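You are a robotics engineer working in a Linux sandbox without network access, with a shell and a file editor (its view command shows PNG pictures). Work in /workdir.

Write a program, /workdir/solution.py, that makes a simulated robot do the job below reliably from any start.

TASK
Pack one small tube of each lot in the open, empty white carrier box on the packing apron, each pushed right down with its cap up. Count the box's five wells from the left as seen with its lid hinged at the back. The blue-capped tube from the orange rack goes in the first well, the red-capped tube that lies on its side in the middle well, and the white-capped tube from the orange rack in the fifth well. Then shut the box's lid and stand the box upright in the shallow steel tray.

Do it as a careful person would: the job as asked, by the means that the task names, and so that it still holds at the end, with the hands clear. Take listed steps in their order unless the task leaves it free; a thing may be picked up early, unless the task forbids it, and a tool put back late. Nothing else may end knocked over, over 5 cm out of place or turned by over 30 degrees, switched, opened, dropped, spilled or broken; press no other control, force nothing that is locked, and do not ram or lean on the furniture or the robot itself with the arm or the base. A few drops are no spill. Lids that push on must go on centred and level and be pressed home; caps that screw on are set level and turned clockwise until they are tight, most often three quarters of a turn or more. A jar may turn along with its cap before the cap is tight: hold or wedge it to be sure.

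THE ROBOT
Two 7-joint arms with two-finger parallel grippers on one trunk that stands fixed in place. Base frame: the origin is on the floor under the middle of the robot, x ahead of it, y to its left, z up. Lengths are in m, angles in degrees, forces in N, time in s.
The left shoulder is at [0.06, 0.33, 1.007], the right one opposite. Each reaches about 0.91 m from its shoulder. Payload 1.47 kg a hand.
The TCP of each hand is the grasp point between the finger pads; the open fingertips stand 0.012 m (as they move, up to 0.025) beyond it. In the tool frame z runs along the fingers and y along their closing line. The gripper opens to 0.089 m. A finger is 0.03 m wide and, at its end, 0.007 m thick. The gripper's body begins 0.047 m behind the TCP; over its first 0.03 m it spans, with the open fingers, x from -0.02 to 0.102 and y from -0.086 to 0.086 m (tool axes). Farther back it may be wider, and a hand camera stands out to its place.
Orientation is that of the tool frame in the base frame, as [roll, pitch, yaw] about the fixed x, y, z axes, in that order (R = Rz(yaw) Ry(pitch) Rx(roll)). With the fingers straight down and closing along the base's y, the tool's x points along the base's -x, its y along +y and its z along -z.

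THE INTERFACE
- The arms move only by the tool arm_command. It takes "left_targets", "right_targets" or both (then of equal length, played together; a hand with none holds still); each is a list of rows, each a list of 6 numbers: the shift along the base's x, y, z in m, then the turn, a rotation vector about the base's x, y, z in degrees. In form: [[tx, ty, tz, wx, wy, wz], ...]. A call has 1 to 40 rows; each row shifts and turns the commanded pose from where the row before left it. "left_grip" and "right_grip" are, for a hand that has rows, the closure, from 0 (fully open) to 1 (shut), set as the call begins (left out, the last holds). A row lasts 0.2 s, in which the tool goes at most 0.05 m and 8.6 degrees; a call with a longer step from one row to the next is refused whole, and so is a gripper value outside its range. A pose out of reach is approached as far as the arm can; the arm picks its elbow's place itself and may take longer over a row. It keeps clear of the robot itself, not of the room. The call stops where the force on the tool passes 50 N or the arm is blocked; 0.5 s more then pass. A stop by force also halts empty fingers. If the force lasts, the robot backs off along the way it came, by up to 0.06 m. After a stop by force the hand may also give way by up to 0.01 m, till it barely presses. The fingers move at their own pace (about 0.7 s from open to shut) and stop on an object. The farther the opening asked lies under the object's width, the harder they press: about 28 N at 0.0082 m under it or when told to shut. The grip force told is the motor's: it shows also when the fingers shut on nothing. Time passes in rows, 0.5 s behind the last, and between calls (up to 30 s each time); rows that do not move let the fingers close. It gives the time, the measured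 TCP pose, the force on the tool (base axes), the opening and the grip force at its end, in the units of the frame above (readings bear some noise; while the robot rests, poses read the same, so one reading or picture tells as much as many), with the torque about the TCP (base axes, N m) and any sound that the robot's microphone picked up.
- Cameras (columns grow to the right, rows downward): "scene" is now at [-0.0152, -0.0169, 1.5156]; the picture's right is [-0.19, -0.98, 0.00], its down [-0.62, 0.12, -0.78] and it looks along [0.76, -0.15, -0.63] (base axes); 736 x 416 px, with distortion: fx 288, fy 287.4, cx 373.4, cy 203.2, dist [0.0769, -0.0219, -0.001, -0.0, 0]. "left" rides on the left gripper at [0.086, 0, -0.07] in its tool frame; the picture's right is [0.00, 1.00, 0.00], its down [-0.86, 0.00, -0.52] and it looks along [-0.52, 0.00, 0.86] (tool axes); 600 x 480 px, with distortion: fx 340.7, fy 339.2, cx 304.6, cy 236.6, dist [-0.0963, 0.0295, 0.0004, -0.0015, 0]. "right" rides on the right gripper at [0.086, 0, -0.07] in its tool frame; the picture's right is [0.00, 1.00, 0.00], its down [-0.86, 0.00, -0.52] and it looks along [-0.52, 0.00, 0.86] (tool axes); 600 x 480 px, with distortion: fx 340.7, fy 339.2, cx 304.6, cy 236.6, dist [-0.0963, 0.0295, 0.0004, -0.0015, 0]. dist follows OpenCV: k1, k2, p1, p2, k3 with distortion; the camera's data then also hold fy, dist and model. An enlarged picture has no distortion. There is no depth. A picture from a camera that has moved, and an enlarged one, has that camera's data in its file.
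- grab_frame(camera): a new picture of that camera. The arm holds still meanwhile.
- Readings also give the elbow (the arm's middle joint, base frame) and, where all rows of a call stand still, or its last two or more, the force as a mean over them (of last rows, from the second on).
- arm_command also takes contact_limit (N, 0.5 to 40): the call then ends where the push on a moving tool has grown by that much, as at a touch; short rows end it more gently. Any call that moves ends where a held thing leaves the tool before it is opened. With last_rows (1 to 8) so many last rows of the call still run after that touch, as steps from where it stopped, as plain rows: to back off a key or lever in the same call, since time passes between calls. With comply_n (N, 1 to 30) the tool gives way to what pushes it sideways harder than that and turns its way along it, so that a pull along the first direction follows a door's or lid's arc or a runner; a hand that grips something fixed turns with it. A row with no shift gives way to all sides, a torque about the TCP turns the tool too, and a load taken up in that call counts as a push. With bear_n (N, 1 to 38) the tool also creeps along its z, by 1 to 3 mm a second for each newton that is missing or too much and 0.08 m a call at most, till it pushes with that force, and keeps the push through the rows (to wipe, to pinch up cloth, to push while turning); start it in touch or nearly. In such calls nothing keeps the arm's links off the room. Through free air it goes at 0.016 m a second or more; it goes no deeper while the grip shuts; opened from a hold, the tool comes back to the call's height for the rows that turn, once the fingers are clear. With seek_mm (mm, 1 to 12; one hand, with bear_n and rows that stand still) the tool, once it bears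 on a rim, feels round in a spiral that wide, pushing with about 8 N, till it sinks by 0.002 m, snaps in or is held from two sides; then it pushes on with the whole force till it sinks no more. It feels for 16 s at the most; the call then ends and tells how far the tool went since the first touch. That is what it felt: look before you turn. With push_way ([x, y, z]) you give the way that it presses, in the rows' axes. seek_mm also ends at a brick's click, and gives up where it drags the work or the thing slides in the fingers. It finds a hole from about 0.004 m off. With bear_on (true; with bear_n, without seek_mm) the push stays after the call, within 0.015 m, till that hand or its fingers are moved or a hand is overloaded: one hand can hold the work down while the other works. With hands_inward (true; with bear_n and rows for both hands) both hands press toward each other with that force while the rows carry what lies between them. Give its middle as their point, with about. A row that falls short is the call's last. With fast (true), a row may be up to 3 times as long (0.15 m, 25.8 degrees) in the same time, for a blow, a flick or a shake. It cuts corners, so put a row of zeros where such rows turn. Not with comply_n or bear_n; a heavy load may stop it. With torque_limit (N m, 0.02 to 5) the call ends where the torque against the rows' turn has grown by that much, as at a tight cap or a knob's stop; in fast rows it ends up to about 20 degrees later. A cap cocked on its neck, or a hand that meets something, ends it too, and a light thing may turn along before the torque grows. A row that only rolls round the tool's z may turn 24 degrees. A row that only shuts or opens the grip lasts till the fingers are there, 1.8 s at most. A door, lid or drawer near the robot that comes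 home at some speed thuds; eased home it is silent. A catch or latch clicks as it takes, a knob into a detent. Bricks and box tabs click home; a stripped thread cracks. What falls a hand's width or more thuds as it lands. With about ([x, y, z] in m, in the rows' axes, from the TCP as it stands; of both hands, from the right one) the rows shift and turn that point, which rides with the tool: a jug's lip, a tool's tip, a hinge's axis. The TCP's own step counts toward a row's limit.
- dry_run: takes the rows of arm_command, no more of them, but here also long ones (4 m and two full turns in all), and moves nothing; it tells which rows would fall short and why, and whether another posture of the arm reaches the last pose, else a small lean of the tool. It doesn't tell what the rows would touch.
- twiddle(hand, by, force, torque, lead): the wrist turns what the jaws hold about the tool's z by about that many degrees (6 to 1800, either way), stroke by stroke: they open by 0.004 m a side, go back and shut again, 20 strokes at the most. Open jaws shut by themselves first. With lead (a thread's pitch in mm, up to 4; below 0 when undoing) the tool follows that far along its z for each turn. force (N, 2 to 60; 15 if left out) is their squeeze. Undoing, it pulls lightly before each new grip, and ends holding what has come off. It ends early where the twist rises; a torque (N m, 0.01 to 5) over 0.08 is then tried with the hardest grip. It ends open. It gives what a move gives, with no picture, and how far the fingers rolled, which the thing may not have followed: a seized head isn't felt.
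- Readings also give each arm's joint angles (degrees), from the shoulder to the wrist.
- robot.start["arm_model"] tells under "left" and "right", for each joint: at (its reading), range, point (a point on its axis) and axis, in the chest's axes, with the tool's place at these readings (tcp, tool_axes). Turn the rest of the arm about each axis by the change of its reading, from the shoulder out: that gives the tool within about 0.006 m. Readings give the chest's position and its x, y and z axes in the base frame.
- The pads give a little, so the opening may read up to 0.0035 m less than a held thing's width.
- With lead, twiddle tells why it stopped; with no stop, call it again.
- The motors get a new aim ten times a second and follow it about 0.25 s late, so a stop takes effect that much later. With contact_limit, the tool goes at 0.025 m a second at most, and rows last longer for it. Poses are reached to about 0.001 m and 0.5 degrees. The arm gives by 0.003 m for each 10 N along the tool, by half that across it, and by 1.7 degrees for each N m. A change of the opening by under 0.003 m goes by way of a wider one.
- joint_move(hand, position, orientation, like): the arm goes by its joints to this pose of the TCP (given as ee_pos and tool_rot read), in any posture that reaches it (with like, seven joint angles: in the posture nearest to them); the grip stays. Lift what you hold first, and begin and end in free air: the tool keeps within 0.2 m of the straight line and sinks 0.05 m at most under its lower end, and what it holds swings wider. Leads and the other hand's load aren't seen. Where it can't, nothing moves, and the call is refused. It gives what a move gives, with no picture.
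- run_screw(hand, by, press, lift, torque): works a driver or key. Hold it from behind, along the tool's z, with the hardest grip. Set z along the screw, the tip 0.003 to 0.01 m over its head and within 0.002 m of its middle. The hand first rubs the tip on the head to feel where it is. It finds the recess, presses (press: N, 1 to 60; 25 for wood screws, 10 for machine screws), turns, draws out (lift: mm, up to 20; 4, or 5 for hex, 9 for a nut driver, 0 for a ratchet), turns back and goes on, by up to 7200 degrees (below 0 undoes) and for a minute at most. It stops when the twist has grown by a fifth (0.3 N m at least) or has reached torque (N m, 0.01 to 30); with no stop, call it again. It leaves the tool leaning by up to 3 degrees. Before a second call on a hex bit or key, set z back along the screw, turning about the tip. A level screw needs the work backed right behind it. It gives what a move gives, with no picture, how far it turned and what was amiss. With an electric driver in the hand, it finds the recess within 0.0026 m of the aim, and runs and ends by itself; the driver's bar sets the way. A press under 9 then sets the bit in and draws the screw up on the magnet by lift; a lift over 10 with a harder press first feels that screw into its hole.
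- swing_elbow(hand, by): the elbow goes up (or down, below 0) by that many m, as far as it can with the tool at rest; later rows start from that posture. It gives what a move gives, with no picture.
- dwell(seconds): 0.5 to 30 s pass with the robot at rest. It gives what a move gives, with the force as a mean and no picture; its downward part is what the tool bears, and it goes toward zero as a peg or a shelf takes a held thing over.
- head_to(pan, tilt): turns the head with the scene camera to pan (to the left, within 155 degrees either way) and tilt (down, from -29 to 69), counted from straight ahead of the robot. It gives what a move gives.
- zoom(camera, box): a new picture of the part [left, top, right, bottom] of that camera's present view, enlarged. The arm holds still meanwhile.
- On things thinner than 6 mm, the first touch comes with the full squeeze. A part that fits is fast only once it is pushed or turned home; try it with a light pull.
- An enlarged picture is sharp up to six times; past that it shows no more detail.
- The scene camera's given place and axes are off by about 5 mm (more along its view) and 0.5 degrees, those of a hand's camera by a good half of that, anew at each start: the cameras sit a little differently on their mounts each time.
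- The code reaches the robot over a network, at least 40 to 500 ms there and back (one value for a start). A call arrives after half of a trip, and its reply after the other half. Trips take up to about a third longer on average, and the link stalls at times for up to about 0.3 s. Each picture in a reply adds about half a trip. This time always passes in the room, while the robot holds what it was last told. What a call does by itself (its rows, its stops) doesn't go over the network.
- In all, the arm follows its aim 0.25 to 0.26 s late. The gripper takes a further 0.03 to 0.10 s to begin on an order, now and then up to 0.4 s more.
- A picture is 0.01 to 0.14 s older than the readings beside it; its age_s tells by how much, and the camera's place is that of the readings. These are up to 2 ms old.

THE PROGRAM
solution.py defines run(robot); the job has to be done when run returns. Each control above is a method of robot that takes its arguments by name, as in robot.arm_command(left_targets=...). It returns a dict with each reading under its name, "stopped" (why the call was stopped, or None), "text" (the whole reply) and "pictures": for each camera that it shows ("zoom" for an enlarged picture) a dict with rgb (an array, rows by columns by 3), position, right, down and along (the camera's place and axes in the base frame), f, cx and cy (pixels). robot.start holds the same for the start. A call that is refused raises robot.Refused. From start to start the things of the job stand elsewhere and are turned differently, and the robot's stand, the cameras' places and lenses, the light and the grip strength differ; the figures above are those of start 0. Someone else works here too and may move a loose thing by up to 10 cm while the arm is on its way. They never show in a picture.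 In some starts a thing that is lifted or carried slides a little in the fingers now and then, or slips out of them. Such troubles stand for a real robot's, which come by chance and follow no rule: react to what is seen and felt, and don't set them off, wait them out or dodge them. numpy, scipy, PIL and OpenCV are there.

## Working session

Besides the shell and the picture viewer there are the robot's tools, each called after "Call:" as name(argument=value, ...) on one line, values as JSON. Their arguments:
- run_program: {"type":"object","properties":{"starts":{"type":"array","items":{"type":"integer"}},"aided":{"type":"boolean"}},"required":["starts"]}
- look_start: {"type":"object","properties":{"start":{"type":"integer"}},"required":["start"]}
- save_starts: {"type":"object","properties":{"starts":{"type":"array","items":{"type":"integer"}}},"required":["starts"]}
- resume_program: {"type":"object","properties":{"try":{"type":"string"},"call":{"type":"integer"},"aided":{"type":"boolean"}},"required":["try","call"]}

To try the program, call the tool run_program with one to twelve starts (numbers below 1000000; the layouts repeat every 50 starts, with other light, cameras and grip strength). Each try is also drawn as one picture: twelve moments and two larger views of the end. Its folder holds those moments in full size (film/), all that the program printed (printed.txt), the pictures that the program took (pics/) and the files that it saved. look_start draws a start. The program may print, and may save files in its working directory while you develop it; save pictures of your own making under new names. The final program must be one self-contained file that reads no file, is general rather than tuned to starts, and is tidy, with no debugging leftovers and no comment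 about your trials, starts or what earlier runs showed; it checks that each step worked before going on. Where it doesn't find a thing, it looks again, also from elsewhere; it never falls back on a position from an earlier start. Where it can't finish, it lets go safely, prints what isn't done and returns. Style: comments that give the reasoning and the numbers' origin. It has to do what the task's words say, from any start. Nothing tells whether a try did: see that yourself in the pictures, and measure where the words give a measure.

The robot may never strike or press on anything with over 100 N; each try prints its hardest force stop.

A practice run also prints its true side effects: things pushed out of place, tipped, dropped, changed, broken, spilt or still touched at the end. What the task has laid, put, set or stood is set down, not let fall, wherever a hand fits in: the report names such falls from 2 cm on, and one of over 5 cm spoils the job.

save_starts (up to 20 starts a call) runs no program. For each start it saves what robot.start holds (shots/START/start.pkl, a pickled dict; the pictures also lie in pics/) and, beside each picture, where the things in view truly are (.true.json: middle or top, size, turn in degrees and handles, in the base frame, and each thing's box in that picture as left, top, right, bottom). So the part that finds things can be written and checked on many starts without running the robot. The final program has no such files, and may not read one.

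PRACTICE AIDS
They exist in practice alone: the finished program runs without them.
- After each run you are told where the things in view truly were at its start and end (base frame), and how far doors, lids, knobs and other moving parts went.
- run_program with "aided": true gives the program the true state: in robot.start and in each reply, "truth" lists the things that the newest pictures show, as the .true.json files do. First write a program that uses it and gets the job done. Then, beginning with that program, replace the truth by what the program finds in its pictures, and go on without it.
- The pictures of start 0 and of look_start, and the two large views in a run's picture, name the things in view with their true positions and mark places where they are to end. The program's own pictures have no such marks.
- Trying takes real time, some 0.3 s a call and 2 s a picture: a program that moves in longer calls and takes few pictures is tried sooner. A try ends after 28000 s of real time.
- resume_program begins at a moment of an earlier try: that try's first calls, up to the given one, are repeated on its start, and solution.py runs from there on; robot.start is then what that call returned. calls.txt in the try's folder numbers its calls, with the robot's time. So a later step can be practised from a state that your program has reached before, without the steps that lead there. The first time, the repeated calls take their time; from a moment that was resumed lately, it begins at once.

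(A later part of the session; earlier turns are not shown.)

Call:
run_program(starts=[0,5], aided=true)

```text
start 0: the program ran to its end; ended at 565 s after 357 calls; force stops 0; side effects: none; picture: runs/014_start0/film.png
truly, at the start (base frame, m): small tube middle [0.807, -0.136, 0.846], turned -90.0 degrees; first well of the carrier box in dial pocket 4 top [0.713, 0.134, 0.822], turned 84.0 degrees; racked small tube middle [0.807, -0.058, 0.846], turned -90.0 degrees; last well of the carrier box in dial pocket 4 top [0.719, 0.194, 0.822], turned 84.0 degrees; red-capped old-lot tube middle [0.703, 0.053, 0.826], turned 0.0 degrees; middle well of the carrier box in dial pocket 4 top [0.716, 0.164, 0.822], turned 84.0 degrees; box lid middle [0.699, 0.166, 0.883], turned to 120.0 degrees (shut 0.0, open 115.0); carrier box middle [0.716, 0.164, 0.845], turned 84.0 degrees; steel tray middle [0.719, -0.347, 0.828], turned -158.0 degrees
truly, at the end (base frame, m): first well of the carrier box in dial pocket 4 top [0.581, 0.075, 0.822], turned -89.0 degrees; last well of the carrier box in dial pocket 4 top [0.582, 0.015, 0.822], turned -89.0 degrees; middle well of the carrier box in dial pocket 4 top [0.582, 0.045, 0.822], turned -89.0 degrees; box lid middle [0.58, 0.045, 0.871], turned to -0.0 degrees (shut 0.0, open 115.0); carrier box middle [0.582, 0.045, 0.845], turned -89.0 degrees; steel tray middle [0.719, -0.347, 0.828], turned -158.0 degrees; print button middle [0.813, -0.515, 0.9], slid to -0.0 (shut 0.0, open 0.004); check button middle [0.846, 0.448, 0.895], slid to -0.0 (shut 0.0, open 0.004); index button middle [0.846, 0.513, 0.895], slid to -0.0 (shut 0.0, open 0.004); label printer middle [0.851, -0.485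, 0.857], turned -90.0 degrees; reset button middle [0.846, 0.577, 0.895], slid to -0.0 (shut 0.0, open 0.004); printer lid middle [0.891, -0.485, 0.902], turned to -0.0 degrees (shut 0.0, open 105.0)
truly, parts that move: box lid turns from 0 (shut) to 115 (open) degrees: 120 at the start, -0 to 120.3 on the way, -0 at the end; print button slides from 0 (shut) to 4 (open) mm: -0 at the start, -0 to -0 on the way, -0 at the end; printer lid turns from 0 (shut) to 105 (open) degrees: -0 at the start, -0 to -0 on the way, -0 at the end; box lid turns from 0 (shut) to 115 (open) degrees: 120 at the start, 120 to 120 on the way, 120 at the end; top drawer slides from 0 (shut) to 340 (open) mm: 0 at the start, 0 to 0 on the way, 0 at the end; check button slides from 0 (shut) to 4 (open) mm: -0 at the start, -0 to -0 on the way, -0 at the end; box lid turns from 0 (shut) to 115 (open) degrees: -0 at the start, -0 to -0 on the way, -0 at the end; box lid turns from 0 (shut) to 115 (open) degrees: 120.1 at the start, 120.1 to 120.1 on the way, 120.1 at the end
387 the right hand did not get where it was sent
423 the right hand did not get where it was sent
457 the right hand did not get where it was sent
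492 the right hand did not get where it was sent
526 the right hand did not get where it was sent
560 the right hand did not get where it was sent
565 Not done

start 5: the program ran to its end; ended at 410 s after 255 calls; force stops 0; side effects: none; picture: runs/014_start5/film.png
truly, at the start (base frame, m): small tube middle [0.757, -0.236, 0.846], turned -90.0 degrees; first well of the carrier box in dial pocket 4 top [0.662, 0.06, 0.822], turned 42.0 degrees; racked small tube middle [0.757, -0.158, 0.846], turned -90.0 degrees; last well of the carrier box in dial pocket 4 top [0.706, 0.1, 0.822], turned 42.0 degrees; red-capped old-lot tube middle [0.653, -0.047, 0.826], turned 0.0 degrees; middle well of the carrier box in dial pocket 4 top [0.684, 0.08, 0.822], turned 42.0 degrees; box lid middle [0.673, 0.093, 0.883], turned to 120.0 degrees (shut 0.0, open 115.0); carrier box middle [0.684, 0.08, 0.845], turned 42.0 degrees; steel tray middle [0.559, -0.09, 0.828], turned 98.0 degrees; tube rack middle [0.77, -0.21, 0.831], turned -90.0 degrees
truly, at the end (base frame, m): small tube middle [0.553, -0.059, 0.849], turned -81.0 degrees; first well of the carrier box in dial pocket 4 top [0.554, -0.059, 0.826], turned -82.0 degrees; racked small tube middle [0.562, -0.118, 0.849], turned -95.0 degrees; last well of the carrier box in dial pocket 4 top [0.562, -0.119, 0.826], turned -82.0 degrees; red-capped old-lot tube middle [0.558, -0.089, 0.849], turned -8.0 degrees; middle well of the carrier box in dial pocket 4 top [0.558, -0.089, 0.826], turned -82.0 degrees; box lid middle [0.556, -0.089, 0.875], turned to 0.1 degrees (shut 0.0, open 115.0); carrier box middle [0.558, -0.089, 0.849], turned -82.0 degrees; steel tray middle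 [0.559, -0.09, 0.828], turned 98.0 degrees; check button middle [0.796, 0.348, 0.895], slid to -0.0 (shut 0.0, open 0.004); index button middle [0.796, 0.413, 0.895], slid to -0.0 (shut 0.0, open 0.004); reset button middle [0.796, 0.477, 0.895], slid to -0.0 (shut 0.0, open 0.004); emergency stop button middle [0.8, 0.541, 0.916], slid to 0.0 (shut 0.0, open 0.007); print button middle [0.763, -0.615, 0.9], slid to -0.0 (shut 0.0, open 0.004); tube rack middle [0.77, -0.21, 0.831], turned -90.0 degrees; feeder switch middle [0.886, 0.413, 0.901], turned to 0.0 degrees (shut 0.0, open 90.0)
truly, parts that move: box lid turns from 0 (shut) to 115 (open) degrees: 120 at the start, -0 to 120.2 on the way, 0.1 at the end; check button slides from 0 (shut) to 4 (open) mm: -0 at the start, -0 to -0 on the way, -0 at the end; index button slides from 0 (shut) to 4 (open) mm: -0 at the start, -0 to -0 on the way, -0 at the end; print button slides from 0 (shut) to 4 (open) mm: -0 at the start, -0 to -0 on the way, -0 at the end; check scale tare button slides from 0 (shut) to 2 (open) mm: -0 at the start, -0 to -0 on the way, -0 at the end; printer lid turns from 0 (shut) to 105 (open) degrees: -0 at the start, -0 to -0 on the way, -0 at the end; box lid turns from 0 (shut) to 115 (open) degrees: 120 at the start, 120 to 120 on the way, 120 at the end; top drawer slides from 0 (shut) to 340 (open) mm: 0 at the start, 0 to 0 on the way, 0 at the end
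```

```bash
cd /workdir && ls && ls runs | tail -5 && wc -l src/* dev/* && cat runs/014_start0/say.txt | cut -c1-200 | tail -150
```

```text
__pycache__
dev
p
pics
runs
say.txt
shots
solution.py
src
start0
summ.py
013_start7
013_start8
013_start9
014_start0
014_start5
  276 src/a_motion.py
  194 src/b_picture.py
  123 src/c_things.py
  136 src/d_eyes.py
  305 src/e_job.py
  169 dev/aided1.py
  196 dev/aided2.py
   81 dev/base.py
    2 dev/build.sh
   27 dev/data.py
   30 dev/ex1.py
   21 dev/ex2.py
   28 dev/ex3.py
   26 dev/ex4.py
   20 dev/ex5.py
   16 dev/ex6.py
   18 dev/ex7.py
   16 dev/ex8.py
   48 dev/hook.py
   37 dev/kin.py
   44 dev/lab.py
    3 dev/m.sh
   12 dev/mont.py
   13 dev/tri.py
 1841 total
  11.5 edge 0.5068181818181818
  11.5    #2 survey/find/recognise Rack rack [0.815, -0.112, 0.816] -90 share 0.98 looks True n1 err [-4.87 -2.31] -0.1 tilt 0 z 0.831
  11.5    #3 survey/find/recognise Tray tray [0.716, -0.348, 0.819] 22 share 1.00 looks True n1 err [-2.64 -0.68] -179.8 tilt 0 z 0.828
  11.5    #4 survey/find/recognise Box box [0.714, 0.161, 0.814] 84 share 0.90 looks True n1 err [-1.58 -3.24] 0.2 tilt 0 z 0.845
  11.5    #6 survey/find_tube/find/recognise StandingTube blue [0.803, -0.138, 0.82] 0 share 1.00 looks True n1 err [-3.92 -1.66] 90.0 tilt 0 z 0.846
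  11.5    #7 survey/find_tube/find/recognise LyingTube red [0.701, 0.049, 0.811] -97 share 0.90 looks True n1 err [-1.53 -4.1 ] -97.0 tilt 88 z 0.826
  11.5    #9 survey/find_tube/find/recognise StandingTube white [0.81, -0.135, 0.812] 0 share 0.95 looks False n1 err [  2.64 -76.97] 90.0 tilt 0 z 0.846
  11.5    #10 survey/find_tube/find/recognise StandingTube white [0.804, -0.059, 0.819] 0 share 0.84 looks True n1 err [-3.25 -1.38] 90.0 tilt 0 z 0.846
  44.4    #15 study_box Box box [0.713, 0.162, 0.815] 84 share 0.94 looks True n1 err [-2.77 -2.37] 0.2 tilt 0 z 0.845
  44.4    #15 study_box Box box [0.713, 0.164, 0.815] 84 share 0.94 looks True n1 err [-3.04  0.22] 0.2 tilt 0 z 0.845
  44.4    #15 study_box Box box [0.712, 0.165, 0.817] 84 share 0.93 looks True n1 err [-4.02  0.63] 0.1 tilt 0 z 0.845
  44.4    #15 study_box Box box [0.714, 0.16, 0.817] 84 share 0.94 looks True n1 err [-2.31 -3.77] 0.1 tilt 0 z 0.845
  44.4    #15 study_box Box box [0.717, 0.162, 0.815] 84 share 0.96 looks True n1 err [ 1.44 -2.02] 0.2 tilt 0 z 0.845
  44.4    #15 study_box Box box [0.715, 0.164, 0.82] 84 share 0.91 looks True n1 err [-0.53 -0.34] 0.2 tilt 0 z 0.845
  44.4    #15 study_box Box box [0.715, 0.164, 0.82] 84 share 0.94 looks True n1 err [-0.62 -0.3 ] 0.2 tilt 0 z 0.845
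  44.4    #15 study_box Box box [0.716, 0.164, 0.82] 84 share 0.93 looks True n1 err [-0.26 -0.29] 0.1 tilt 0 z 0.845
  44.4    #15 study_box Box box [0.715, 0.164, 0.82] 84 share 0.94 looks True n1 err [-0.51 -0.31] 0.1 tilt 0 z 0.845
  44.4    #15 study_box Box box [0.716, 0.164, 0.82] 84 share 0.97 looks True n1 err [-0.4  -0.32] 0.2 tilt 0 z 0.845
  44.4    #15 study_box Box box [0.715, 0.164, 0.82] 84 share 0.93 looks True n5 err [-0.52 -0.33] 0.2 tilt 0 z 0.845
  44.4 studied left table 0.8201 [-2.11 -1.12 -4.47] [ 0.17 -0.1   0.02] err [-0.52 -0.33] 0.2 tilt 0 z 0.845
  44.4 MOVE_BOX left box
  54.1    #16 stage/move_box/confirm/recognise Box box [0.716, 0.163, 0.82] 84 share 0.90 looks True n1 err [-0.38 -0.54] 0.1 tilt 0 z 0.845
  68.4 SET_DOWN left 0.089
  70.2    touch left set_down z 0.8684 [0.1, 0.4, 0.7]
  73.8    #17 stage/move_box/confirm/recognise Box box [0.581, 0.044, 0.82] -90 share 0.94 looks True n1 err [0.26 0.16] 0.2 tilt 0 z 0.845
 101.3    #22 study_box Box box [0.58, 0.042, 0.818] -90 share 0.93 looks True n1 err [-1.18 -1.81] 0.3 tilt 0 z 0.845
 101.3    #22 study_box Box box [0.58, 0.045, 0.818] -90 share 0.99 looks True n1 err [-1.19  0.5 ] 0.3 tilt 0 z 0.845
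 101.3    #22 study_box Box box [0.579, 0.044, 0.819] -90 share 0.90 looks True n1 err [-2.38 -0.4 ] 0.3 tilt 0 z 0.845
 101.3    #22 study_box Box box [0.581, 0.042, 0.819] -90 share 0.96 looks True n1 err [-0.02 -2.11] 0.3 tilt 0 z 0.845
 101.3    #22 study_box Box box [0.582, 0.043, 0.817] -90 share 0.91 looks True n1 err [ 1.05 -0.95] 0.2 tilt 0 z 0.845
 101.3    #22 study_box Box box [0.581, 0.044, 0.82] -90 share 0.93 looks True n1 err [0.07 0.  ] 0.3 tilt 0 z 0.845
 101.3    #22 study_box Box box [0.581, 0.044, 0.82] -90 share 0.99 looks True n1 err [0.12 0.06] 0.4 tilt 0 z 0.845
 101.3    #22 study_box Box box [0.581, 0.044, 0.82] -90 share 0.90 looks True n1 err [-0.11  0.05] 0.3 tilt 0 z 0.845
 101.3    #22 study_box Box box [0.581, 0.044, 0.82] -90 share 0.96 looks True n1 err [0.12 0.28] 0.3 tilt 0 z 0.845
 101.3    #22 study_box Box box [0.581, 0.044, 0.82] -90 share 0.91 looks True n1 err [0.17 0.09] 0.4 tilt 0 z 0.845
 101.3    #22 study_box Box box [0.581, 0.044, 0.82] -90 share 0.94 looks True n5 err [0.09 0.09] 0.3 tilt 0 z 0.845
 101.3 studied right table 0.8201 [ 0.18 -0.9  -2.  ] [ 0.31 -0.23 -0.07] err [0.09 0.09] 0.3 tilt 0 z 0.845
 109.8 PICK blue
 114.6    #23 pick/confirm/recognise StandingTube blue [0.806, -0.136, 0.823] 0 share 0.93 looks True n1 err [-1.12 -0.33] 90.0 tilt 0 z 0.846
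 117.9    #24 pick/confirm/recognise StandingTube blue [0.806, -0.137, 0.823] 0 share 0.93 looks True n1 err [-0.54 -0.53] 90.0 tilt 0 z 0.846
 127.4 INSERT right
 142.4    #26 insert/confirm/recognise Box box [0.581, 0.044, 0.82] -90 share 0.96 looks True n2 err [0.21 0.07] 0.3 tilt 0 z 0.845
 146.1 bottom [-15.29  -1.09  57.29] change [ 0.18 -0.32  0.  ]
 163.1 PRESS left blue
 166.4    #29 press/confirm/recognise Box box [0.581, 0.044, 0.82] -90 share 0.90 looks True n1 err [0.08 0.29] 0.3 tilt 0 z 0.845
 166.4    #30 press/recognise StandingTube blue [0.581, 0.074, 0.822] 0 share 1.00 looks True n1 err [-0.71 -0.47] 104.0 tilt 0 z 0.845
 175.1    touch left press z 0.8974 [0.3, 0.1, 0.2]
 181.8 PICK red
 186.5    #31 pick/confirm/recognise LyingTube red [0.702, 0.053, 0.82] -96 share 0.92 looks True n1 err [-0.69  0.27] -96.0 tilt 88 z 0.826
 190.2    #32 pick/confirm/recognise LyingTube red [0.703, 0.053, 0.82] -96 share 0.83 looks True n1 err [-0.41  0.28] -95.8 tilt 88 z 0.826
 196.7    touch left pick z 0.8454 [0.1, -0.3, 0.9]
 198.9 INSERT left
 213.2    #34 insert/confirm/recognise Box box [0.581, 0.044, 0.82] -89 share 0.87 looks True n2 err [-0.01  0.31] 0.6 tilt 0 z 0.845
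 217.1 bottom [ 9.11 -0.17 57.82] change [0.54 0.93 0.39]
 233.1 PRESS right red
 236.4    #37 press/confirm/recognise Box box [0.581, 0.044, 0.82] -89 share 0.97 looks True n1 err [-0.5   0.02] -0.2 tilt 0 z 0.845
 236.4    #38 press/recognise StandingTube red [0.581, 0.045, 0.822] 0 share 0.89 looks True n1 err [-0.74 -0.06] 18.0 tilt 0 z 0.845
 245.3    touch right press z 0.8973 [0.5, 0.1, 0.5]
 252.3 PICK white
 257.5    #39 pick/confirm/recognise StandingTube white [0.807, -0.058, 0.823] 0 share 1.00 looks True n1 err [-0.35 -0.39] 90.0 tilt 0 z 0.846
 261.4    #40 pick/confirm/recognise StandingTube white [0.807, -0.058, 0.823] 0 share 1.00 looks True n1 err [-0.33 -0.27] 90.0 tilt 0 z 0.846
 270.9 INSERT right
 283.2    #42 insert/confirm/recognise Box box [0.582, 0.045, 0.82] -89 share 0.91 looks True n2 err [-0.3   0.63] -0.3 tilt 0 z 0.845
 286.9 bottom [-15.32   0.2   58.08] change [-0.45  0.68  0.32]
 305.1 PRESS left white
 309.0    #45 press/confirm/recognise Box box [0.581, 0.044, 0.82] -89 share 0.94 looks True n1 err [-0.57  0.14] -0.5 tilt 0 z 0.845
 309.0    #46 press/recognise StandingTube white [0.581, 0.015, 0.822] 0 share 0.93 looks True n1 err [-0.87 -0.04] 108.0 tilt 0 z 0.845
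 321.9    touch left press z 0.8976 [0.1, -0.3, 0.2]
 328.9 SHUT_LID
 333.4    #47 shut_lid/confirm/recognise Box box [0.582, 0.044, 0.82] -89 share 0.97 looks True n1 err [-0.22 -0.88] -0.5 tilt 0 z 0.845
 358.5    touch right shut_lid z 0.8992 [-1.4, -1.2, 1.3]
 369.8 STAND_IN_TRAY
 374.2    #48 stand_in_tray/confirm/recognise Tray tray [0.718, -0.347, 0.82] 22 share 0.96 looks True n1 err [-1.41  0.01] 179.5 tilt 0 z 0.828
 384.6    #50 stand_in_tray/check_shut ShutBox box [0.581, 0.044, 0.82] -89 share 0.86 looks True n2 err [-0.55 -0.57] -0.1 tilt 0 z 0.845
 386.6 PRINT the right hand did not get where it was sent
 386.6 CLEAR_UP
 400.0    #53 survey/find/recognise Rack rack [0.817, -0.11, 0.82] -90 share 0.77 looks True n1 err [-2.58 -0.32] -0.0 tilt 0 z 0.831
 400.0    #54 survey/find/recognise Tray tray [0.718, -0.347, 0.82] 22 share 1.00 looks True n1 err [-0.94 -0.23] -179.8 tilt 0 z 0.828
 400.0    #55 survey/find/recognise ShutBox box [0.739, -0.324, 0.82] -68 share 0.66 looks True n1 err [ 156.77 -368.5 ] 21.1 tilt 0 z 0.845
 411.8 STAND_IN_TRAY
 414.9    #56 stand_in_tray/confirm/recognise Tray tray [0.718, -0.347, 0.82] 21 share 0.96 looks True n1 err [-1.37 -0.09] 179.5 tilt 0 z 0.828
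 422.6 PRINT the right hand did not get where it was sent
 422.6 CLEAR_UP
 434.6    #60 survey/find/recognise Rack rack [0.818, -0.11, 0.82] -90 share 0.98 looks True n1 err [-2.   -0.21] 0.1 tilt 0 z 0.831
 434.6    #61 survey/find/recognise Tray tray [0.718, -0.347, 0.82] 22 share 1.00 looks True n1 err [-1.04 -0.5 ] -179.8 tilt 0 z 0.828
 434.6    #62 survey/find/recognise ShutBox box [0.739, -0.324, 0.82] -68 share 0.66 looks True n1 err [ 156.67 -368.72] 21.1 tilt 0 z 0.845
 445.3 STAND_IN_TRAY
 448.4    #63 stand_in_tray/confirm/recognise Tray tray [0.718, -0.347, 0.82] 22 share 1.00 looks True n1 err [-1.24 -0.  ] 179.5 tilt 0 z 0.828
 456.8 PRINT the right hand did not get where it was sent
 456.8 CLEAR_UP
 469.5    #67 survey/find/recognise Rack rack [0.818, -0.11, 0.82] 90 share 0.98 looks True n1 err [-1.82 -0.37] -180.0 tilt 0 z 0.831
 469.5    #68 survey/find/recognise Tray tray [0.718, -0.348, 0.82] 22 share 1.00 looks True n1 err [-0.93 -0.59] -179.8 tilt 0 z 0.828
 469.5    #69 survey/find/recognise ShutBox box [0.739, -0.324, 0.82] -68 share 0.66 looks True n1 err [ 156.73 -368.87] 21.1 tilt 0 z 0.845
 478.9 STAND_IN_TRAY
 482.1    #70 stand_in_tray/confirm/recognise Tray tray [0.717, -0.347, 0.82] 22 share 0.98 looks True n1 err [-1.66 -0.03] 179.5 tilt 0 z 0.828
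 491.5 PRINT the right hand did not get where it was sent
 491.5 CLEAR_UP
 503.7    #74 survey/find/recognise Rack rack [0.818, -0.11, 0.82] -90 share 0.98 looks True n1 err [-2.38 -0.23] -0.1 tilt 0 z 0.831
 503.7    #75 survey/find/recognise Tray tray [0.718, -0.347, 0.82] 22 share 1.00 looks True n1 err [-0.91 -0.32] -179.8 tilt 0 z 0.828
 503.7    #76 survey/find/recognise ShutBox box [0.739, -0.324, 0.82] -68 share 0.64 looks True n1 err [ 156.78 -368.62] 21.1 tilt 0 z 0.845
 514.8 STAND_IN_TRAY
 518.0    #77 stand_in_tray/confirm/recognise Tray tray [0.718, -0.347, 0.82] 22 share 0.93 looks True n1 err [-1.45  0.07] 179.5 tilt 0 z 0.828
 526.0 PRINT the right hand did not get where it was sent
 526.0 CLEAR_UP
 537.9    #81 survey/find/recognise Rack rack [0.818, -0.11, 0.82] 90 share 1.00 looks True n1 err [-2.33 -0.17] -180.0 tilt 0 z 0.831
 537.9    #82 survey/find/recognise Tray tray [0.718, -0.347, 0.82] 22 share 1.00 looks True n1 err [-1.27 -0.33] -179.8 tilt 0 z 0.828
 537.9    #83 survey/find/recognise ShutBox box [0.739, -0.324, 0.82] -68 share 0.66 looks True n1 err [ 156.51 -368.58] 21.1 tilt 0 z 0.845
 547.4 STAND_IN_TRAY
 550.5    #84 stand_in_tray/confirm/recognise Tray tray [0.717, -0.347, 0.82] 22 share 0.98 looks True n1 err [-1.58  0.06] 179.5 tilt 0 z 0.828
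 559.5 PRINT the right hand did not get where it was sent
 559.5 CLEAR_UP
 564.6 PRINT Not done
```

```bash
cd /workdir && cat src/a_motion.py
```

```text
import copy

import cv2
import numpy as np
from scipy.optimize import least_squares
from scipy.sparse import coo_matrix
from scipy.sparse.csgraph import dijkstra
from scipy.spatial.transform import Rotation

WELLS = {"blue": 1, "red": 3, "white": 5}

UP = np.array([0.0, 0.0, 1.0])
TCP = np.zeros(3)
OPEN = 0.089
CAMERA = np.array([0.0863, 0.0, -0.07])
SIGHT = np.array([-0.5168, 0.0, 0.856])
CAMERA_AXES = np.column_stack([[0, 1, 0], np.cross(SIGHT, [0, 1, 0]), SIGHT])
SHOULDER = {"left": np.array([0.06, 0.33, 1.007]), "right": np.array([0.06, -0.33, 1.007])}


class Trouble(Exception):
    pass


def wrap(angle):
    return (angle + 180.0) % 360.0 - 180.0


def heading(yaw):
    return np.array([np.cos(np.radians(yaw)), np.sin(np.radians(yaw)), 0.0])


def bearing(v):
    return np.degrees(np.arctan2(v[..., 1], v[..., 0]))


def turned(yaw):
    return np.column_stack([heading(yaw), heading(yaw + 90), UP])


def unit(v):
    return v / np.linalg.norm(v, axis=-1, keepdims=True)


def lattice(*ranges, step):
    ticks = [np.linspace(a, b, int(np.ceil(abs(b - a) / step)) + 1) for a, b in ranges]
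    return np.stack(np.meshgrid(*ticks, indexing="ij"), -1).reshape(-1, len(ranges))


def tool_axes(yaw, lean, roll=180.0):
    return Rotation.from_euler("xyz", [roll, -lean, yaw], degrees=True).as_matrix()


def hand_parts(width):
    half = width / 2
    tip = np.sqrt(0.055 ** 2 - (half - 0.009) ** 2) - 0.030
    parts = [((-0.014, 0.014), (half, half + 0.007), (tip - 0.006, tip - 0.001)),
             ((-0.015, 0.015), (half, half + 0.0125), (-0.02, tip - 0.006)),
             ((-0.02, 0.02), (half, half + 0.03), (-0.047, -0.02)),
             ((-0.02, 0.02), (0.0, half + 0.042), (-0.077, -0.047)),
             ((0.02, 0.102), (0.0, 0.035), (-0.077, -0.047)),
             ((-0.038, 0.1), (0.0, 0.06), (-0.17, -0.09)),
             ((-0.045, 0.045), (0.0, 0.045), (-0.29, -0.17))]
    return [lattice(*part, step=0.022) * [1, side, 1] for part in parts for side in (1, -1)]


def hand_shape(width):
    return np.vstack(hand_parts(width))


class Pose:
    def __init__(self, at, yaw, lean, point=TCP):
        self.yaw, self.lean = float(yaw), float(lean)
        self.axes = tool_axes(yaw, lean)
        self.tcp = np.asarray(at, float) - self.axes @ np.asarray(point, float)

    def moved(self, by):
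        return Pose(self.tcp + by, self.yaw, self.lean)

    def place(self, point):
        return self.tcp + np.asarray(point) @ self.axes.T


def viewpoint(target, yaw, lean, distance):
    return Pose(target, yaw, lean, CAMERA + SIGHT * distance)


class Block:
    def __init__(self, foot, yaw, size):
        self.foot, self.axes, self.size = foot, turned(yaw), np.array(size)

    def shape(self):
        return self.foot + lattice(*zip(self.size * [-0.5, -0.5, 0], self.size * [0.5, 0.5, 1]), step=0.02) @ self.axes.T

    def gap(self, points):
        outside = np.abs((points - self.foot) @ self.axes) - self.size * [0.5, 0.5, 1.0]
        return np.linalg.norm(np.maximum(outside, 0), axis=-1)


def clearance(points, blocks):
    return np.min([block.gap(points).min(-1, initial=1.0) for block in blocks], axis=0)


class Link:
    def __init__(self, robot):
        self.robot, self.reply, self.at_rest = robot, robot.start, True

    def call(self, control, **arguments):
        try:
            reply = getattr(self.robot, control)(**arguments)
        except self.robot.Refused as refusal:
            raise Trouble(f"{control} was refused: {refusal}") from None
        if "left_ee_pos" in reply:
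            self.reply, self.at_rest = reply, control == "dwell"
        return reply


class Hand:
    def __init__(self, link, name):
        self.link, self.name = link, name
        self.side = 1 if name == "left" else -1
        self.lens = link.reply["pictures"][name]
        self.mount, self.calibrated = np.zeros(6), False
        self.offsets, self.steel = [], None
        self.holds = None

    def reading(self, key):
        return self.link.reply[f"{self.name}_{key}"]

    @property
    def tcp(self):
        return np.array(self.reading("ee_pos"), float)

    @property
    def axes(self):
        return Rotation.from_euler("xyz", self.reading("tool_rot"), degrees=True).as_matrix()

    @property
    def pose(self):
        _, pitch, yaw = self.reading("tool_rot")
        return Pose(self.tcp, yaw, -pitch)

    @property
    def opening(self):
        return self.reading("opening")

    def place(self, point):
        return self.tcp + np.asarray(point) @ self.axes.T

    def radial(self, at):
        return bearing(at - SHOULDER[self.name])

    def twist(self, pose):
        return wrap(pose.yaw - self.radial(pose.tcp))

    def swing(self, start, end):
        return self.twist(end) - self.twist(start) + wrap(self.radial(end.tcp) - self.radial(start.tcp))

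    def slack(self, tcp, axes):
        arm = tcp - 0.247 * axes[:, 2] - SHOULDER[self.name]
        along = arm @ axes[:, 2]
        across = np.linalg.norm(arm - along[..., None] * axes[:, 2], axis=-1) - 0.076
        return 0.648 - np.hypot(along, across)

    def reaches(self, *poses):
        return all(self.slack(p.tcp, p.axes) > 0.012 and abs(self.twist(p)) < 162 for p in poses)

    def send(self, rows, width=None, touch=None):
        for k in range(0, len(rows), 40):
            call = {f"{self.name}_targets": np.array(rows[k:k + 40], float).tolist()}
            if width is not None:
                call[f"{self.name}_grip"] = float(np.clip(1 - width / OPEN, 0, 1))
            if touch is not None:
                call["contact_limit"] = touch
            stop = self.link.call("arm_command", **call)["stopped"] or ""
            if self.holds is not None and ("left the tool" in stop or self.opening < self.holds - 0.0045):
                self.holds = None
                raise Trouble(f"the {self.name} hand lost what it held")
            if stop and (touch is None or "as was asked" not in stop):
                raise Trouble(f"the {self.name} arm was stopped: {stop}")
            if stop:
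                return True
        return False

    def grasp(self, thickness, squeeze):
        self.send([np.zeros(6)], max(0.0, thickness - squeeze))
        if not thickness - 0.0036 < self.opening < thickness + 0.002:
            raise Trouble(f"the {self.name} fingers stopped at {self.opening:.4f} m, not {thickness} m")
        self.holds = self.opening

    def release(self, width):
        self.holds = None
        self.send([np.zeros(6)], width)

    def shift(self, by, step=0.01, touch=None, width=None):
        n = max(1, int(np.ceil(np.linalg.norm(by) / step)))
        return self.send([np.r_[by, 0, 0, 0] / n] * n, width, touch)

    def go(self, *poses, step=0.035, turn=8.0, point=TCP, width=None, touch=None):
        rows, start, tcp, axes = [], self.pose, self.tcp, self.axes
        roll = wrap(self.reading("tool_rot")[0] - 180)
        a = self.place(point)
        for end in poses:
            swing, b = self.swing(start, end), end.place(point)
            angle = np.hypot(swing, end.lean - start.lean) + abs(roll)
            sweep = np.linalg.norm(b - a) + np.radians(angle) * np.linalg.norm(point)
            n = max(1, int(np.ceil(max(np.linalg.norm(b - a) / step, angle / turn, sweep / 0.04))))
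            for s in np.arange(1, n + 1) / n:
                new = tool_axes(start.yaw + s * swing, start.lean + s * (end.lean - start.lean), 180 + (1 - s) * roll)
                at = a + s * (b - a) - new @ point
                at = at + heading(self.radial(at)) * min(0.0, self.slack(at, new) - 0.008) * (s < 1)
                rows.append(np.r_[at - tcp, Rotation.from_matrix(new @ axes.T).as_rotvec(degrees=True)])
                tcp, axes = at, new
            start, a, roll = end, b, 0.0
        touched = self.send(rows, width, touch)
        if not touched and np.linalg.norm(self.tcp - tcp) > 0.015:
            raise Trouble(f"the {self.name} hand did not get where it was sent")
        return touched

    def settle(self, pose, point=TCP, within=0.0008):
        for _ in range(4):
            miss = pose.place(point) - self.place(point)
            turn = Rotation.from_matrix(pose.axes @ self.axes.T).as_rotvec()
            if np.linalg.norm(turn) < np.radians(0.8):
                turn = np.zeros(3)
                if np.linalg.norm(miss) < within:
                    return
            self.send([0.7 * np.r_[miss - np.cross(turn, self.axes @ point), np.degrees(turn)]])

    def swing_to(self, pose):
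        like = [-self.side * self.radial(pose.tcp) - 45, 35, 55, 110, 0, 45, self.side * self.twist(pose)]
        self.link.call("joint_move", hand=self.name, position=pose.tcp.tolist(),
                       orientation=[180.0, -pose.lean, float(wrap(pose.yaw))], like=[float(q) for q in like])


def route(hand, goal, load, levels, blocks, table, edge):
    start, point, cell = hand.pose, load.mean(0), 0.018
    a, b = start.place(point), goal.place(point)
    swing, tilt = hand.swing(start, goal), goal.lean - start.lean
    stages = np.linspace(0, 1, int(np.hypot(swing, tilt) / 13) + 2)
    turns = [(start.yaw + s * swing, start.lean + s * tilt) for s in stages]
    low, high = np.minimum(a, b) - 0.16, np.maximum(a, b) + [0.06, 0.16, 0]
    xs, ys = (a[k] + cell * np.arange(int((low[k] - a[k]) / cell), int((high[k] - a[k]) / cell) + 1) for k in (0, 1))
    shape = np.vstack([load, hand_shape(hand.opening)])
    places = np.zeros((len(turns), len(levels), len(xs), len(ys), 3))
    places[..., 0], places[..., 1] = xs[:, None], ys
    toll = np.zeros(places.shape[:-1])
    for i, (yaw, lean) in enumerate(turns):
        axes = tool_axes(yaw, lean)
        offsets = (shape - point) @ axes.T
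        for j, level in enumerate(levels):
            at = places[i, j]
            at[..., 2] = table + max(level - offsets[:len(load), 2].min(), 0.008 - offsets[:, 2].min())
            gap = clearance(at[:, :, None] + offsets[at[0, 0, 2] + offsets[:, 2] < table + 0.1], blocks)
            tcp = at - axes @ point
            strained = (hand.slack(tcp, axes) < 0.012) | (np.abs(wrap(yaw - hand.radial(tcp))) > 166)
            toll[i, j] = (1 + 4 * j + 6 * np.clip(1 - gap / 0.02, 0, 1) + 1000 * (gap < 0.005) + 1000 * strained
                          + 30 * np.clip(1 - (at[..., 0] - edge) / 0.07, 0, None) ** 2)
    index = np.arange(toll.size).reshape(toll.shape)
    moves = [(i, 0, k, m) for i in (0, 1) for k in (-1, 0, 1) for m in (-1, 0, 1) if i or k or m]
    moves += [(0, 1, 0, 0), (0, -1, 0, 0)]
    links = []
    for move in moves:
        here = tuple(slice(max(0, -d), n - max(0, d)) for d, n in zip(move, toll.shape))
        there = tuple(slice(max(0, d), n - max(0, -d)) for d, n in zip(move, toll.shape))
        links.append([((toll[here] + toll[there]) * np.linalg.norm(move)).ravel(), index[here].ravel(), index[there].ravel()])
    cost, tail, head = (np.concatenate(column) for column in zip(*links))
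    first, last = (index[i].ravel()[np.linalg.norm(places[i] - p, axis=-1).argmin()] for i, p in ((0, a), (-1, b)))
    _, before = dijkstra(coo_matrix((cost, (tail, head)), (toll.size,) * 2).tocsr(), indices=first, return_predecessors=True)
    way = [last]
    while way[-1] != first:
        way.append(before[way[-1]])
    if (toll.ravel()[way[1:-1]] > 1000).any():
        raise Trouble("there is no clear way to carry it")
    nodes = [np.unravel_index(node, toll.shape) for node in reversed(way[1:])]
    return [Pose(places[node], *turns[node[0]], point) for node in nodes] + [goal]
```

```bash
cd /workdir && cat src/e_job.py
```

```text
class Job:
    def __init__(self, robot):
        link = Link(robot)
        self.left, self.right = self.hands = Hand(link, "left"), Hand(link, "right")
        self.scene = Scene(link, self.hands)
        self.loose, self.pressed = list(WELLS), []
        self.lid_tried = self.shut = self.done = False
        self.load = None

    @property
    def box(self):
        return self.scene.things["box"]

    def other(self, hand):
        return self.right if hand is self.left else self.left

    def park(self, hand):
        rise = self.scene.table + 0.17 - hand.tcp[2]
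        if rise > 0:
            hand.shift(UP * rise, 0.03)
        hand.swing_to(Pose([0.50, hand.side * 0.38, self.scene.table + 0.23], 0, 35))

    def close_in(self, hand, grasp, back):
        hand.go(grasp.moved(back), step=0.015, touch=4)
        hand.settle(grasp.moved(back))
        if hand.go(grasp, step=0.005, touch=4):
            raise Trouble(f"the {hand.name} hand met something on its way to a grasp")

    def take(self, hand, thing, thickness, squeeze):
        hand.grasp(thickness, squeeze)
        self.load = thing, hand.tcp, hand.axes

    def in_hand(self, points):
        _, tcp, axes = self.load
        return (points - tcp) @ axes

    def carry(self, hand, goal, levels):
        thing = self.load[0]
        shape = self.in_hand(thing.shape())
        hand.shift(UP * max(0.001, self.scene.table + levels[0] - hand.place(shape)[:, 2].min()))
        way = route(hand, goal, shape, levels, self.scene.blocks(thing.name), self.scene.table, self.scene.edge)
        hand.go(*way, point=shape.mean(0), step=0.02, turn=7)

    def set_down(self, hand, pose, width):
        if not hand.go(pose.moved(-UP * 0.005), step=0.002, touch=2.5):
            hand.shift(-UP * 0.01, 0.002, touch=2.5)
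        hand.release(width)
        hand.shift(UP * 0.06, 0.02)

    def tube_grasp(self, tube):
        if isinstance(tube, StandingTube):
            return self.right, Pose(tube.crown, self.right.radial(tube.foot) - 8, 30, (0.008, 0, 0.0165))
        return self.left, Pose(tube.place([-0.0167, 0, 0.0038]), tube.yaw, 60, (-0.012, 0, 0.022))

    def suits(self, box, margin):
        x, y, _ = box.foot
        if not (self.scene.edge + 0.06 + margin < x < 0.65 - margin and -0.11 + margin < y < 0.17 - margin):
            return False
        if abs(wrap(box.yaw + 90)) > 8 or clearance(box.shape(), self.scene.blocks("box")) < 0.018 + margin:
            return False
        for name in self.loose:
            if clearance(self.tube_grasp(self.scene.things[name])[1].place(hand_shape(0.035)), box.blocks()) < 0.01 + margin:
                return False
        further = np.array([margin, 0, 0])
        return (self.right.reaches(Pose(box.well("blue", 0.10) + further, box.yaw + 90, 30), Pose(box.well("red", 0.07) + further, box.yaw + 180, 15))
                and self.left.reaches(Pose(box.well("red", 0.10) + further, box.yaw - 90, -30), Pose(box.well("red", 0.09) + further, box.yaw, 35)))

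    @staticmethod
    def box_grasps(box):
        ends = [(Pose(box.place([0, -0.004, 0.034]), box.yaw + turn, lean, (0, 0, 0.013)), OPEN, 0.080)
                for turn in (90, -90) for lean in (0, 12, -12, 25)]
        return ends + [(Pose(box.place([0.02 * end, 0, 0.03]), box.yaw + 90 + 90 * end, 55, (0.015, 0, 0.024)), 0.045, 0.022)
                       for end in (-1, 1)]

    def stage(self):
        for _ in range(4):
            if self.suits(self.box, 0.0):
                return
            spots = lattice((self.scene.edge, 0.65), (-0.11, 0.17), (self.scene.table,) * 2, step=0.01)
            spots = spots[np.argsort(np.hypot(spots[:, 0] - 0.585, 0.7 * (spots[:, 1] - 0.04)))]
            goal = next((box for box in (self.box.at(spot, -90) for spot in spots) if self.suits(box, 0.007)), None)
            if goal is None:
                raise Trouble("there is no room to work on the box")
            self.move_box(self.left, goal)
        raise Trouble("the box could not be brought to its working place")

    def move_box(self, hand, goal):
        options = []
        for k, (grasp, width, thickness) in enumerate(self.box_grasps(self.box)):
            if hand.reaches(grasp, grasp.moved(UP * 0.06)) and clearance(grasp.place(hand_shape(width)), self.scene.blocks("box")) > 0.006:
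                for short in range(-180, 180, 10):
                    end = self.box_grasps(goal.at(goal.foot, goal.yaw + short))[k][0]
                    if hand.reaches(end, end.moved(UP * 0.06)) and (width == OPEN or abs(hand.twist(end)) < 75):
                        options.append((2 * abs(short) + abs(grasp.lean) + 0.1 * max(abs(hand.twist(grasp)), abs(hand.twist(end))), k, short))
        if not options:
            raise Trouble("the box stands where it cannot be grasped")
        _, k, short = min(options)
        grasp, width, thickness = self.box_grasps(self.box)[k]
        hand.go(grasp.moved(UP * 0.06), width=width)
        grasp = self.box_grasps(self.scene.confirm("box", hand))[k][0]
        self.close_in(hand, grasp, UP * 0.025)
        self.take(hand, self.box, thickness, 0.006)
        goal = goal.at(goal.foot, goal.yaw + short)
        end = self.box_grasps(goal)[k][0]
        self.carry(hand, end.moved(UP * 0.007), (0.007, 0.026, 0.06))
        self.set_down(hand, end, width)
        self.scene.things["box"] = goal
        self.scene.confirm("box", hand)
        self.park(hand)

    def pick(self, name):
        tube = self.scene.things[name]
        hand, grasp = self.tube_grasp(tube)
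        hand.go(viewpoint(tube.crown, grasp.yaw, 36, 0.22), width=OPEN)
        grasp = self.tube_grasp(self.scene.confirm(name, hand, reach=0.012))[1]
        hand.go(grasp.moved(UP * 0.04), width=0.032)
        tube = self.scene.confirm(name, hand, reach=0.006)
        grasp = self.tube_grasp(tube)[1]
        if isinstance(tube, StandingTube):
            self.close_in(hand, grasp, UP * 0.012)
        else:
            self.close_in(hand, grasp.moved(UP * 0.005), UP * 0.012)
            hand.shift(-UP * 0.008, 0.001, touch=2)
            hand.shift(UP * 0.0012)
        self.take(hand, tube, 0.013, 0.013)
        return hand

    def sight_bottom(self, hand, bottom):
        expected = hand.place(bottom)
        pictures = [self.scene.look(h, expected, 0.06) for h in (self.other(hand), hand)]
        for picture in pictures:
            picture.clear[:] = 1
        sights = [(picture, arc(TCP, -UP, 0.005, picture.eye - expected)) for picture in pictures]
        places = expected + lattice((-0.008, 0.008), (-0.003, 0.003), (-0.008, 0.008), step=0.001) @ hand.axes.T
        pose, share = fit(sights, search(sights, places, 0, 0, 0.001)[0][0], (0.003, 0.003, 0.003, 0))
        if share < 0.55:
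            raise Trouble("the tube does not hang from the fingers as it should")
        return (pose[:3] - hand.tcp) @ hand.axes

    def insert(self, hand):
        tube, watcher = self.load[0], self.other(hand)
        top, bottom = self.in_hand(tube.ends)

        def over(height, aside=TCP):
            lean = np.degrees(np.arctan2((top - bottom)[0], (bottom - top)[2]))
            lean = np.copysign(np.clip(abs(lean), 26, 35), lean)
            return Pose(self.box.well(tube.name, height) + self.box.axes @ aside, self.box.yaw + np.copysign(90, lean), lean, bottom)

        self.carry(hand, over(0.061, [0, -0.024, 0]), (0.031, 0.061, 0.09))
        view = viewpoint(self.box.well(tube.name, 0.065), self.box.yaw + 90 - 90 * watcher.side, 76, 0.25)
        watcher.go(view.moved(UP * 0.05 - heading(view.yaw) * 0.05), view, width=OPEN)
        for aside in np.array([[0, 0, 0], [0, 0, 0], [1, 0, 0], [-1, 0, 0], [0, 1, 0], [0, -1, 0]]) * 0.0009:
            self.scene.confirm("box", watcher, hand, reach=0.006)
            hand.go(over(0.060), step=0.012, point=bottom)
            bottom = self.sight_bottom(hand, bottom)
            hand.settle(over(0.056, aside), bottom)
            for height in (0.049, 0.043, 0.039, 0.036):
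                hand.shift((over(height, aside).place(bottom) - hand.place(bottom)) * [0.8, 0.8, 1])
            near, far = self.box.local(hand.place(np.array([[-0.015, 0, 0.025], [0.015, 0, 0.025]])))
            room = near[2] + (far[2] - near[2]) * (-0.011 - near[1]) / (far[1] - near[1]) - 0.052
            if room < 0.006:
                raise Trouble("the tube has slid too far up between the fingers")
            if not hand.shift(-UP * min(room, 0.02), 0.002, touch=3):
                break
            hand.go(over(0.061), over(0.061, [0, -0.024, 0]), step=0.012, point=bottom)
        else:
            raise Trouble(f"the {tube.name} tube does not enter its well")
        hand.release(0.021)
        self.loose.remove(tube.name)
        del self.scene.things[tube.name]
        hand.shift(UP * 0.02 - self.box.axes[:, 1] * 0.01)
        hand.shift(UP * 0.04 - self.box.axes[:, 1] * 0.04, 0.02)
        self.park(hand)
        return watcher

    def press(self, hand, name):
        yaw = self.box.yaw + 90 - 90 * hand.side
        hand.go(viewpoint(self.box.crown, yaw, 35, 0.17), width=OPEN)
        box = self.scene.confirm("box", hand)
        if not self.scene.recognise([hand], StandingTube(box.well(name, 0.002), 0, name), 0.003, 0):
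            self.loose.insert(0, name)
            raise Trouble(f"the {name} tube is not seen in its well")
        home = Pose(box.well(name, 0.0525) - box.axes[:, 1] * 0.002, yaw, 35, (-0.012, 0, 0.022))
        hand.go(home.moved(UP * 0.035), width=0.0)
        hand.settle(home.moved(UP * 0.035))
        if not hand.go(home.moved(UP * 0.005), step=0.005, touch=4):
            hand.settle(home.moved(UP * 0.005))
        for force in (3, 8):
            hand.shift(UP * (home.tcp[2] - 0.004 - hand.tcp[2]), 0.001, touch=force)
            proud = hand.tcp[2] - home.tcp[2]
            if proud < 0.0012:
                break
        hand.shift(UP * 0.05)
        self.park(hand)
        if proud >= 0.0012:
            raise Trouble(f"the {name} tube does not go right down")
        self.pressed.append(name)

    def shut_lid(self):
        holder, pusher = self.left, self.right
        along = self.box.axes[:, 0]
        holder.go(self.box_grasps(self.box)[-2][0].moved(UP * 0.06 - along * 0.04), width=0.045)
        box = self.scene.confirm("box", holder)
        hold = self.box_grasps(box)[-2][0]
        holder.go(hold.moved(UP * 0.004 - along * 0.03))
        self.close_in(holder, hold, -along * 0.01)
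        self.take(holder, box, 0.022, 0.006)

        def fingers(back, height):
            return Pose(box.place([0.012, back - 0.025, height + 0.003]), box.yaw + 180, 45, (-0.012, 0, 0.021))

        pusher.go(fingers(0.034, 0.11).moved(along * 0.06), fingers(0.034, 0.10), width=0.05)
        pusher.go(fingers(0.034, 0.057), step=0.01)
        pusher.settle(fingers(0.034, 0.057))
        self.lid_tried = True
        for back, height in ((0.010, 0.059), (-0.003, 0.058), (-0.008, 0.054), (-0.008, 0.048)):
            pusher.go(fingers(back, height), step=0.002, touch=4)
        pusher.shift(UP * 0.03)
        pusher.shift(along * 0.06 + UP * 0.02, 0.02)
        holder.release(0.045)
        holder.shift(-along * 0.04)
        holder.shift(UP * 0.06 - along * 0.03, 0.02)
        self.park(holder)
        self.scene.things["box"] = ShutBox(box.foot, box.yaw, "box")

    def check_shut(self, hand):
        pictures = []
        for turn, lean in ((90, 62), (180, 28)):
            hand.go(viewpoint(self.box.crown, self.box.yaw + turn, lean, 0.18), width=OPEN)
            pictures.append(self.scene.look(hand, self.box.crown, self.box.VIEW))
        box, share = self.box.hunt(pictures, 0.009, 10)[0].refined(pictures)
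        self.scene.things["box"], self.shut = box, share > 0.8
        if not self.shut:
            raise Trouble("the lid is not seen to be shut")

    def stand_in_tray(self):
        hand, tray = self.right, self.scene.things["tray"]
        hand.go(viewpoint(tray.foot, hand.radial(tray.foot), 35, 0.27), width=OPEN)
        tray = self.scene.confirm("tray", hand, reach=0.015)
        self.check_shut(hand)

        def grasp(foot, yaw):
            return Pose(foot + UP * 0.028, yaw, 15, (0, 0, 0.025))

        hand.go(grasp(self.box.foot, self.box.yaw + 180).moved(UP * 0.04), width=0.045)
        box = self.scene.confirm("box", hand)
        self.close_in(hand, grasp(box.foot, box.yaw + 180), UP * 0.025)
        self.take(hand, box, 0.022, 0.006)
        yaw = hand.radial(tray.foot) + (tray.yaw - hand.radial(tray.foot) + 90) % 180 - 90
        self.carry(hand, grasp(tray.foot, yaw).moved(UP * 0.032), (0.012, 0.034, 0.065))
        self.set_down(hand, grasp(tray.foot + UP * tray.FLOOR, yaw), 0.04)
        self.scene.things["box"] = box.at(tray.foot + UP * tray.FLOOR, yaw + 180)
        hand.go(viewpoint(tray.crown, yaw, 30, 0.24), width=OPEN)
        tray, box = self.scene.confirm("tray", hand), self.scene.confirm("box", hand, reach=0.012)
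        self.done = tray.contains(box.shape()).all()
        if not self.done:
            raise Trouble("the box does not stand wholly in the tray")
        self.park(hand)

    def work(self):
        self.scene.survey([ShutBox, Box] if self.lid_tried else [Box], self.loose)
        self.park(self.right)
        if isinstance(self.box, Box):
            self.scene.study_box(self.left)
            self.stage()
            self.park(self.left)
            if not self.right.calibrated:
                self.scene.study_box(self.right)
                self.park(self.right)
            for name in WELLS:
                if name in self.loose:
                    self.stage()
                    self.press(self.insert(self.pick(name)), name)
                elif name not in self.pressed:
                    self.press(self.left, name)
            self.shut_lid()
        else:
            self.park(self.left)
        self.stand_in_tray()

    def clear_up(self):
        for hand in self.hands:
            for _ in range(3):
                try:
                    if hand.holds is not None:
                        hand.shift(-UP * 0.08, 0.003, touch=2.5)
                        hand.release(min(OPEN, hand.opening + 0.012))
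                    self.park(hand)
                    break
                except Trouble as trouble:
                    print(trouble)


def run(robot):
    job = Job(robot)
    for _ in range(6):
        try:
            job.work()
            return
        except Trouble as trouble:
            print(trouble)
            job.clear_up()
    print("Not done")
```

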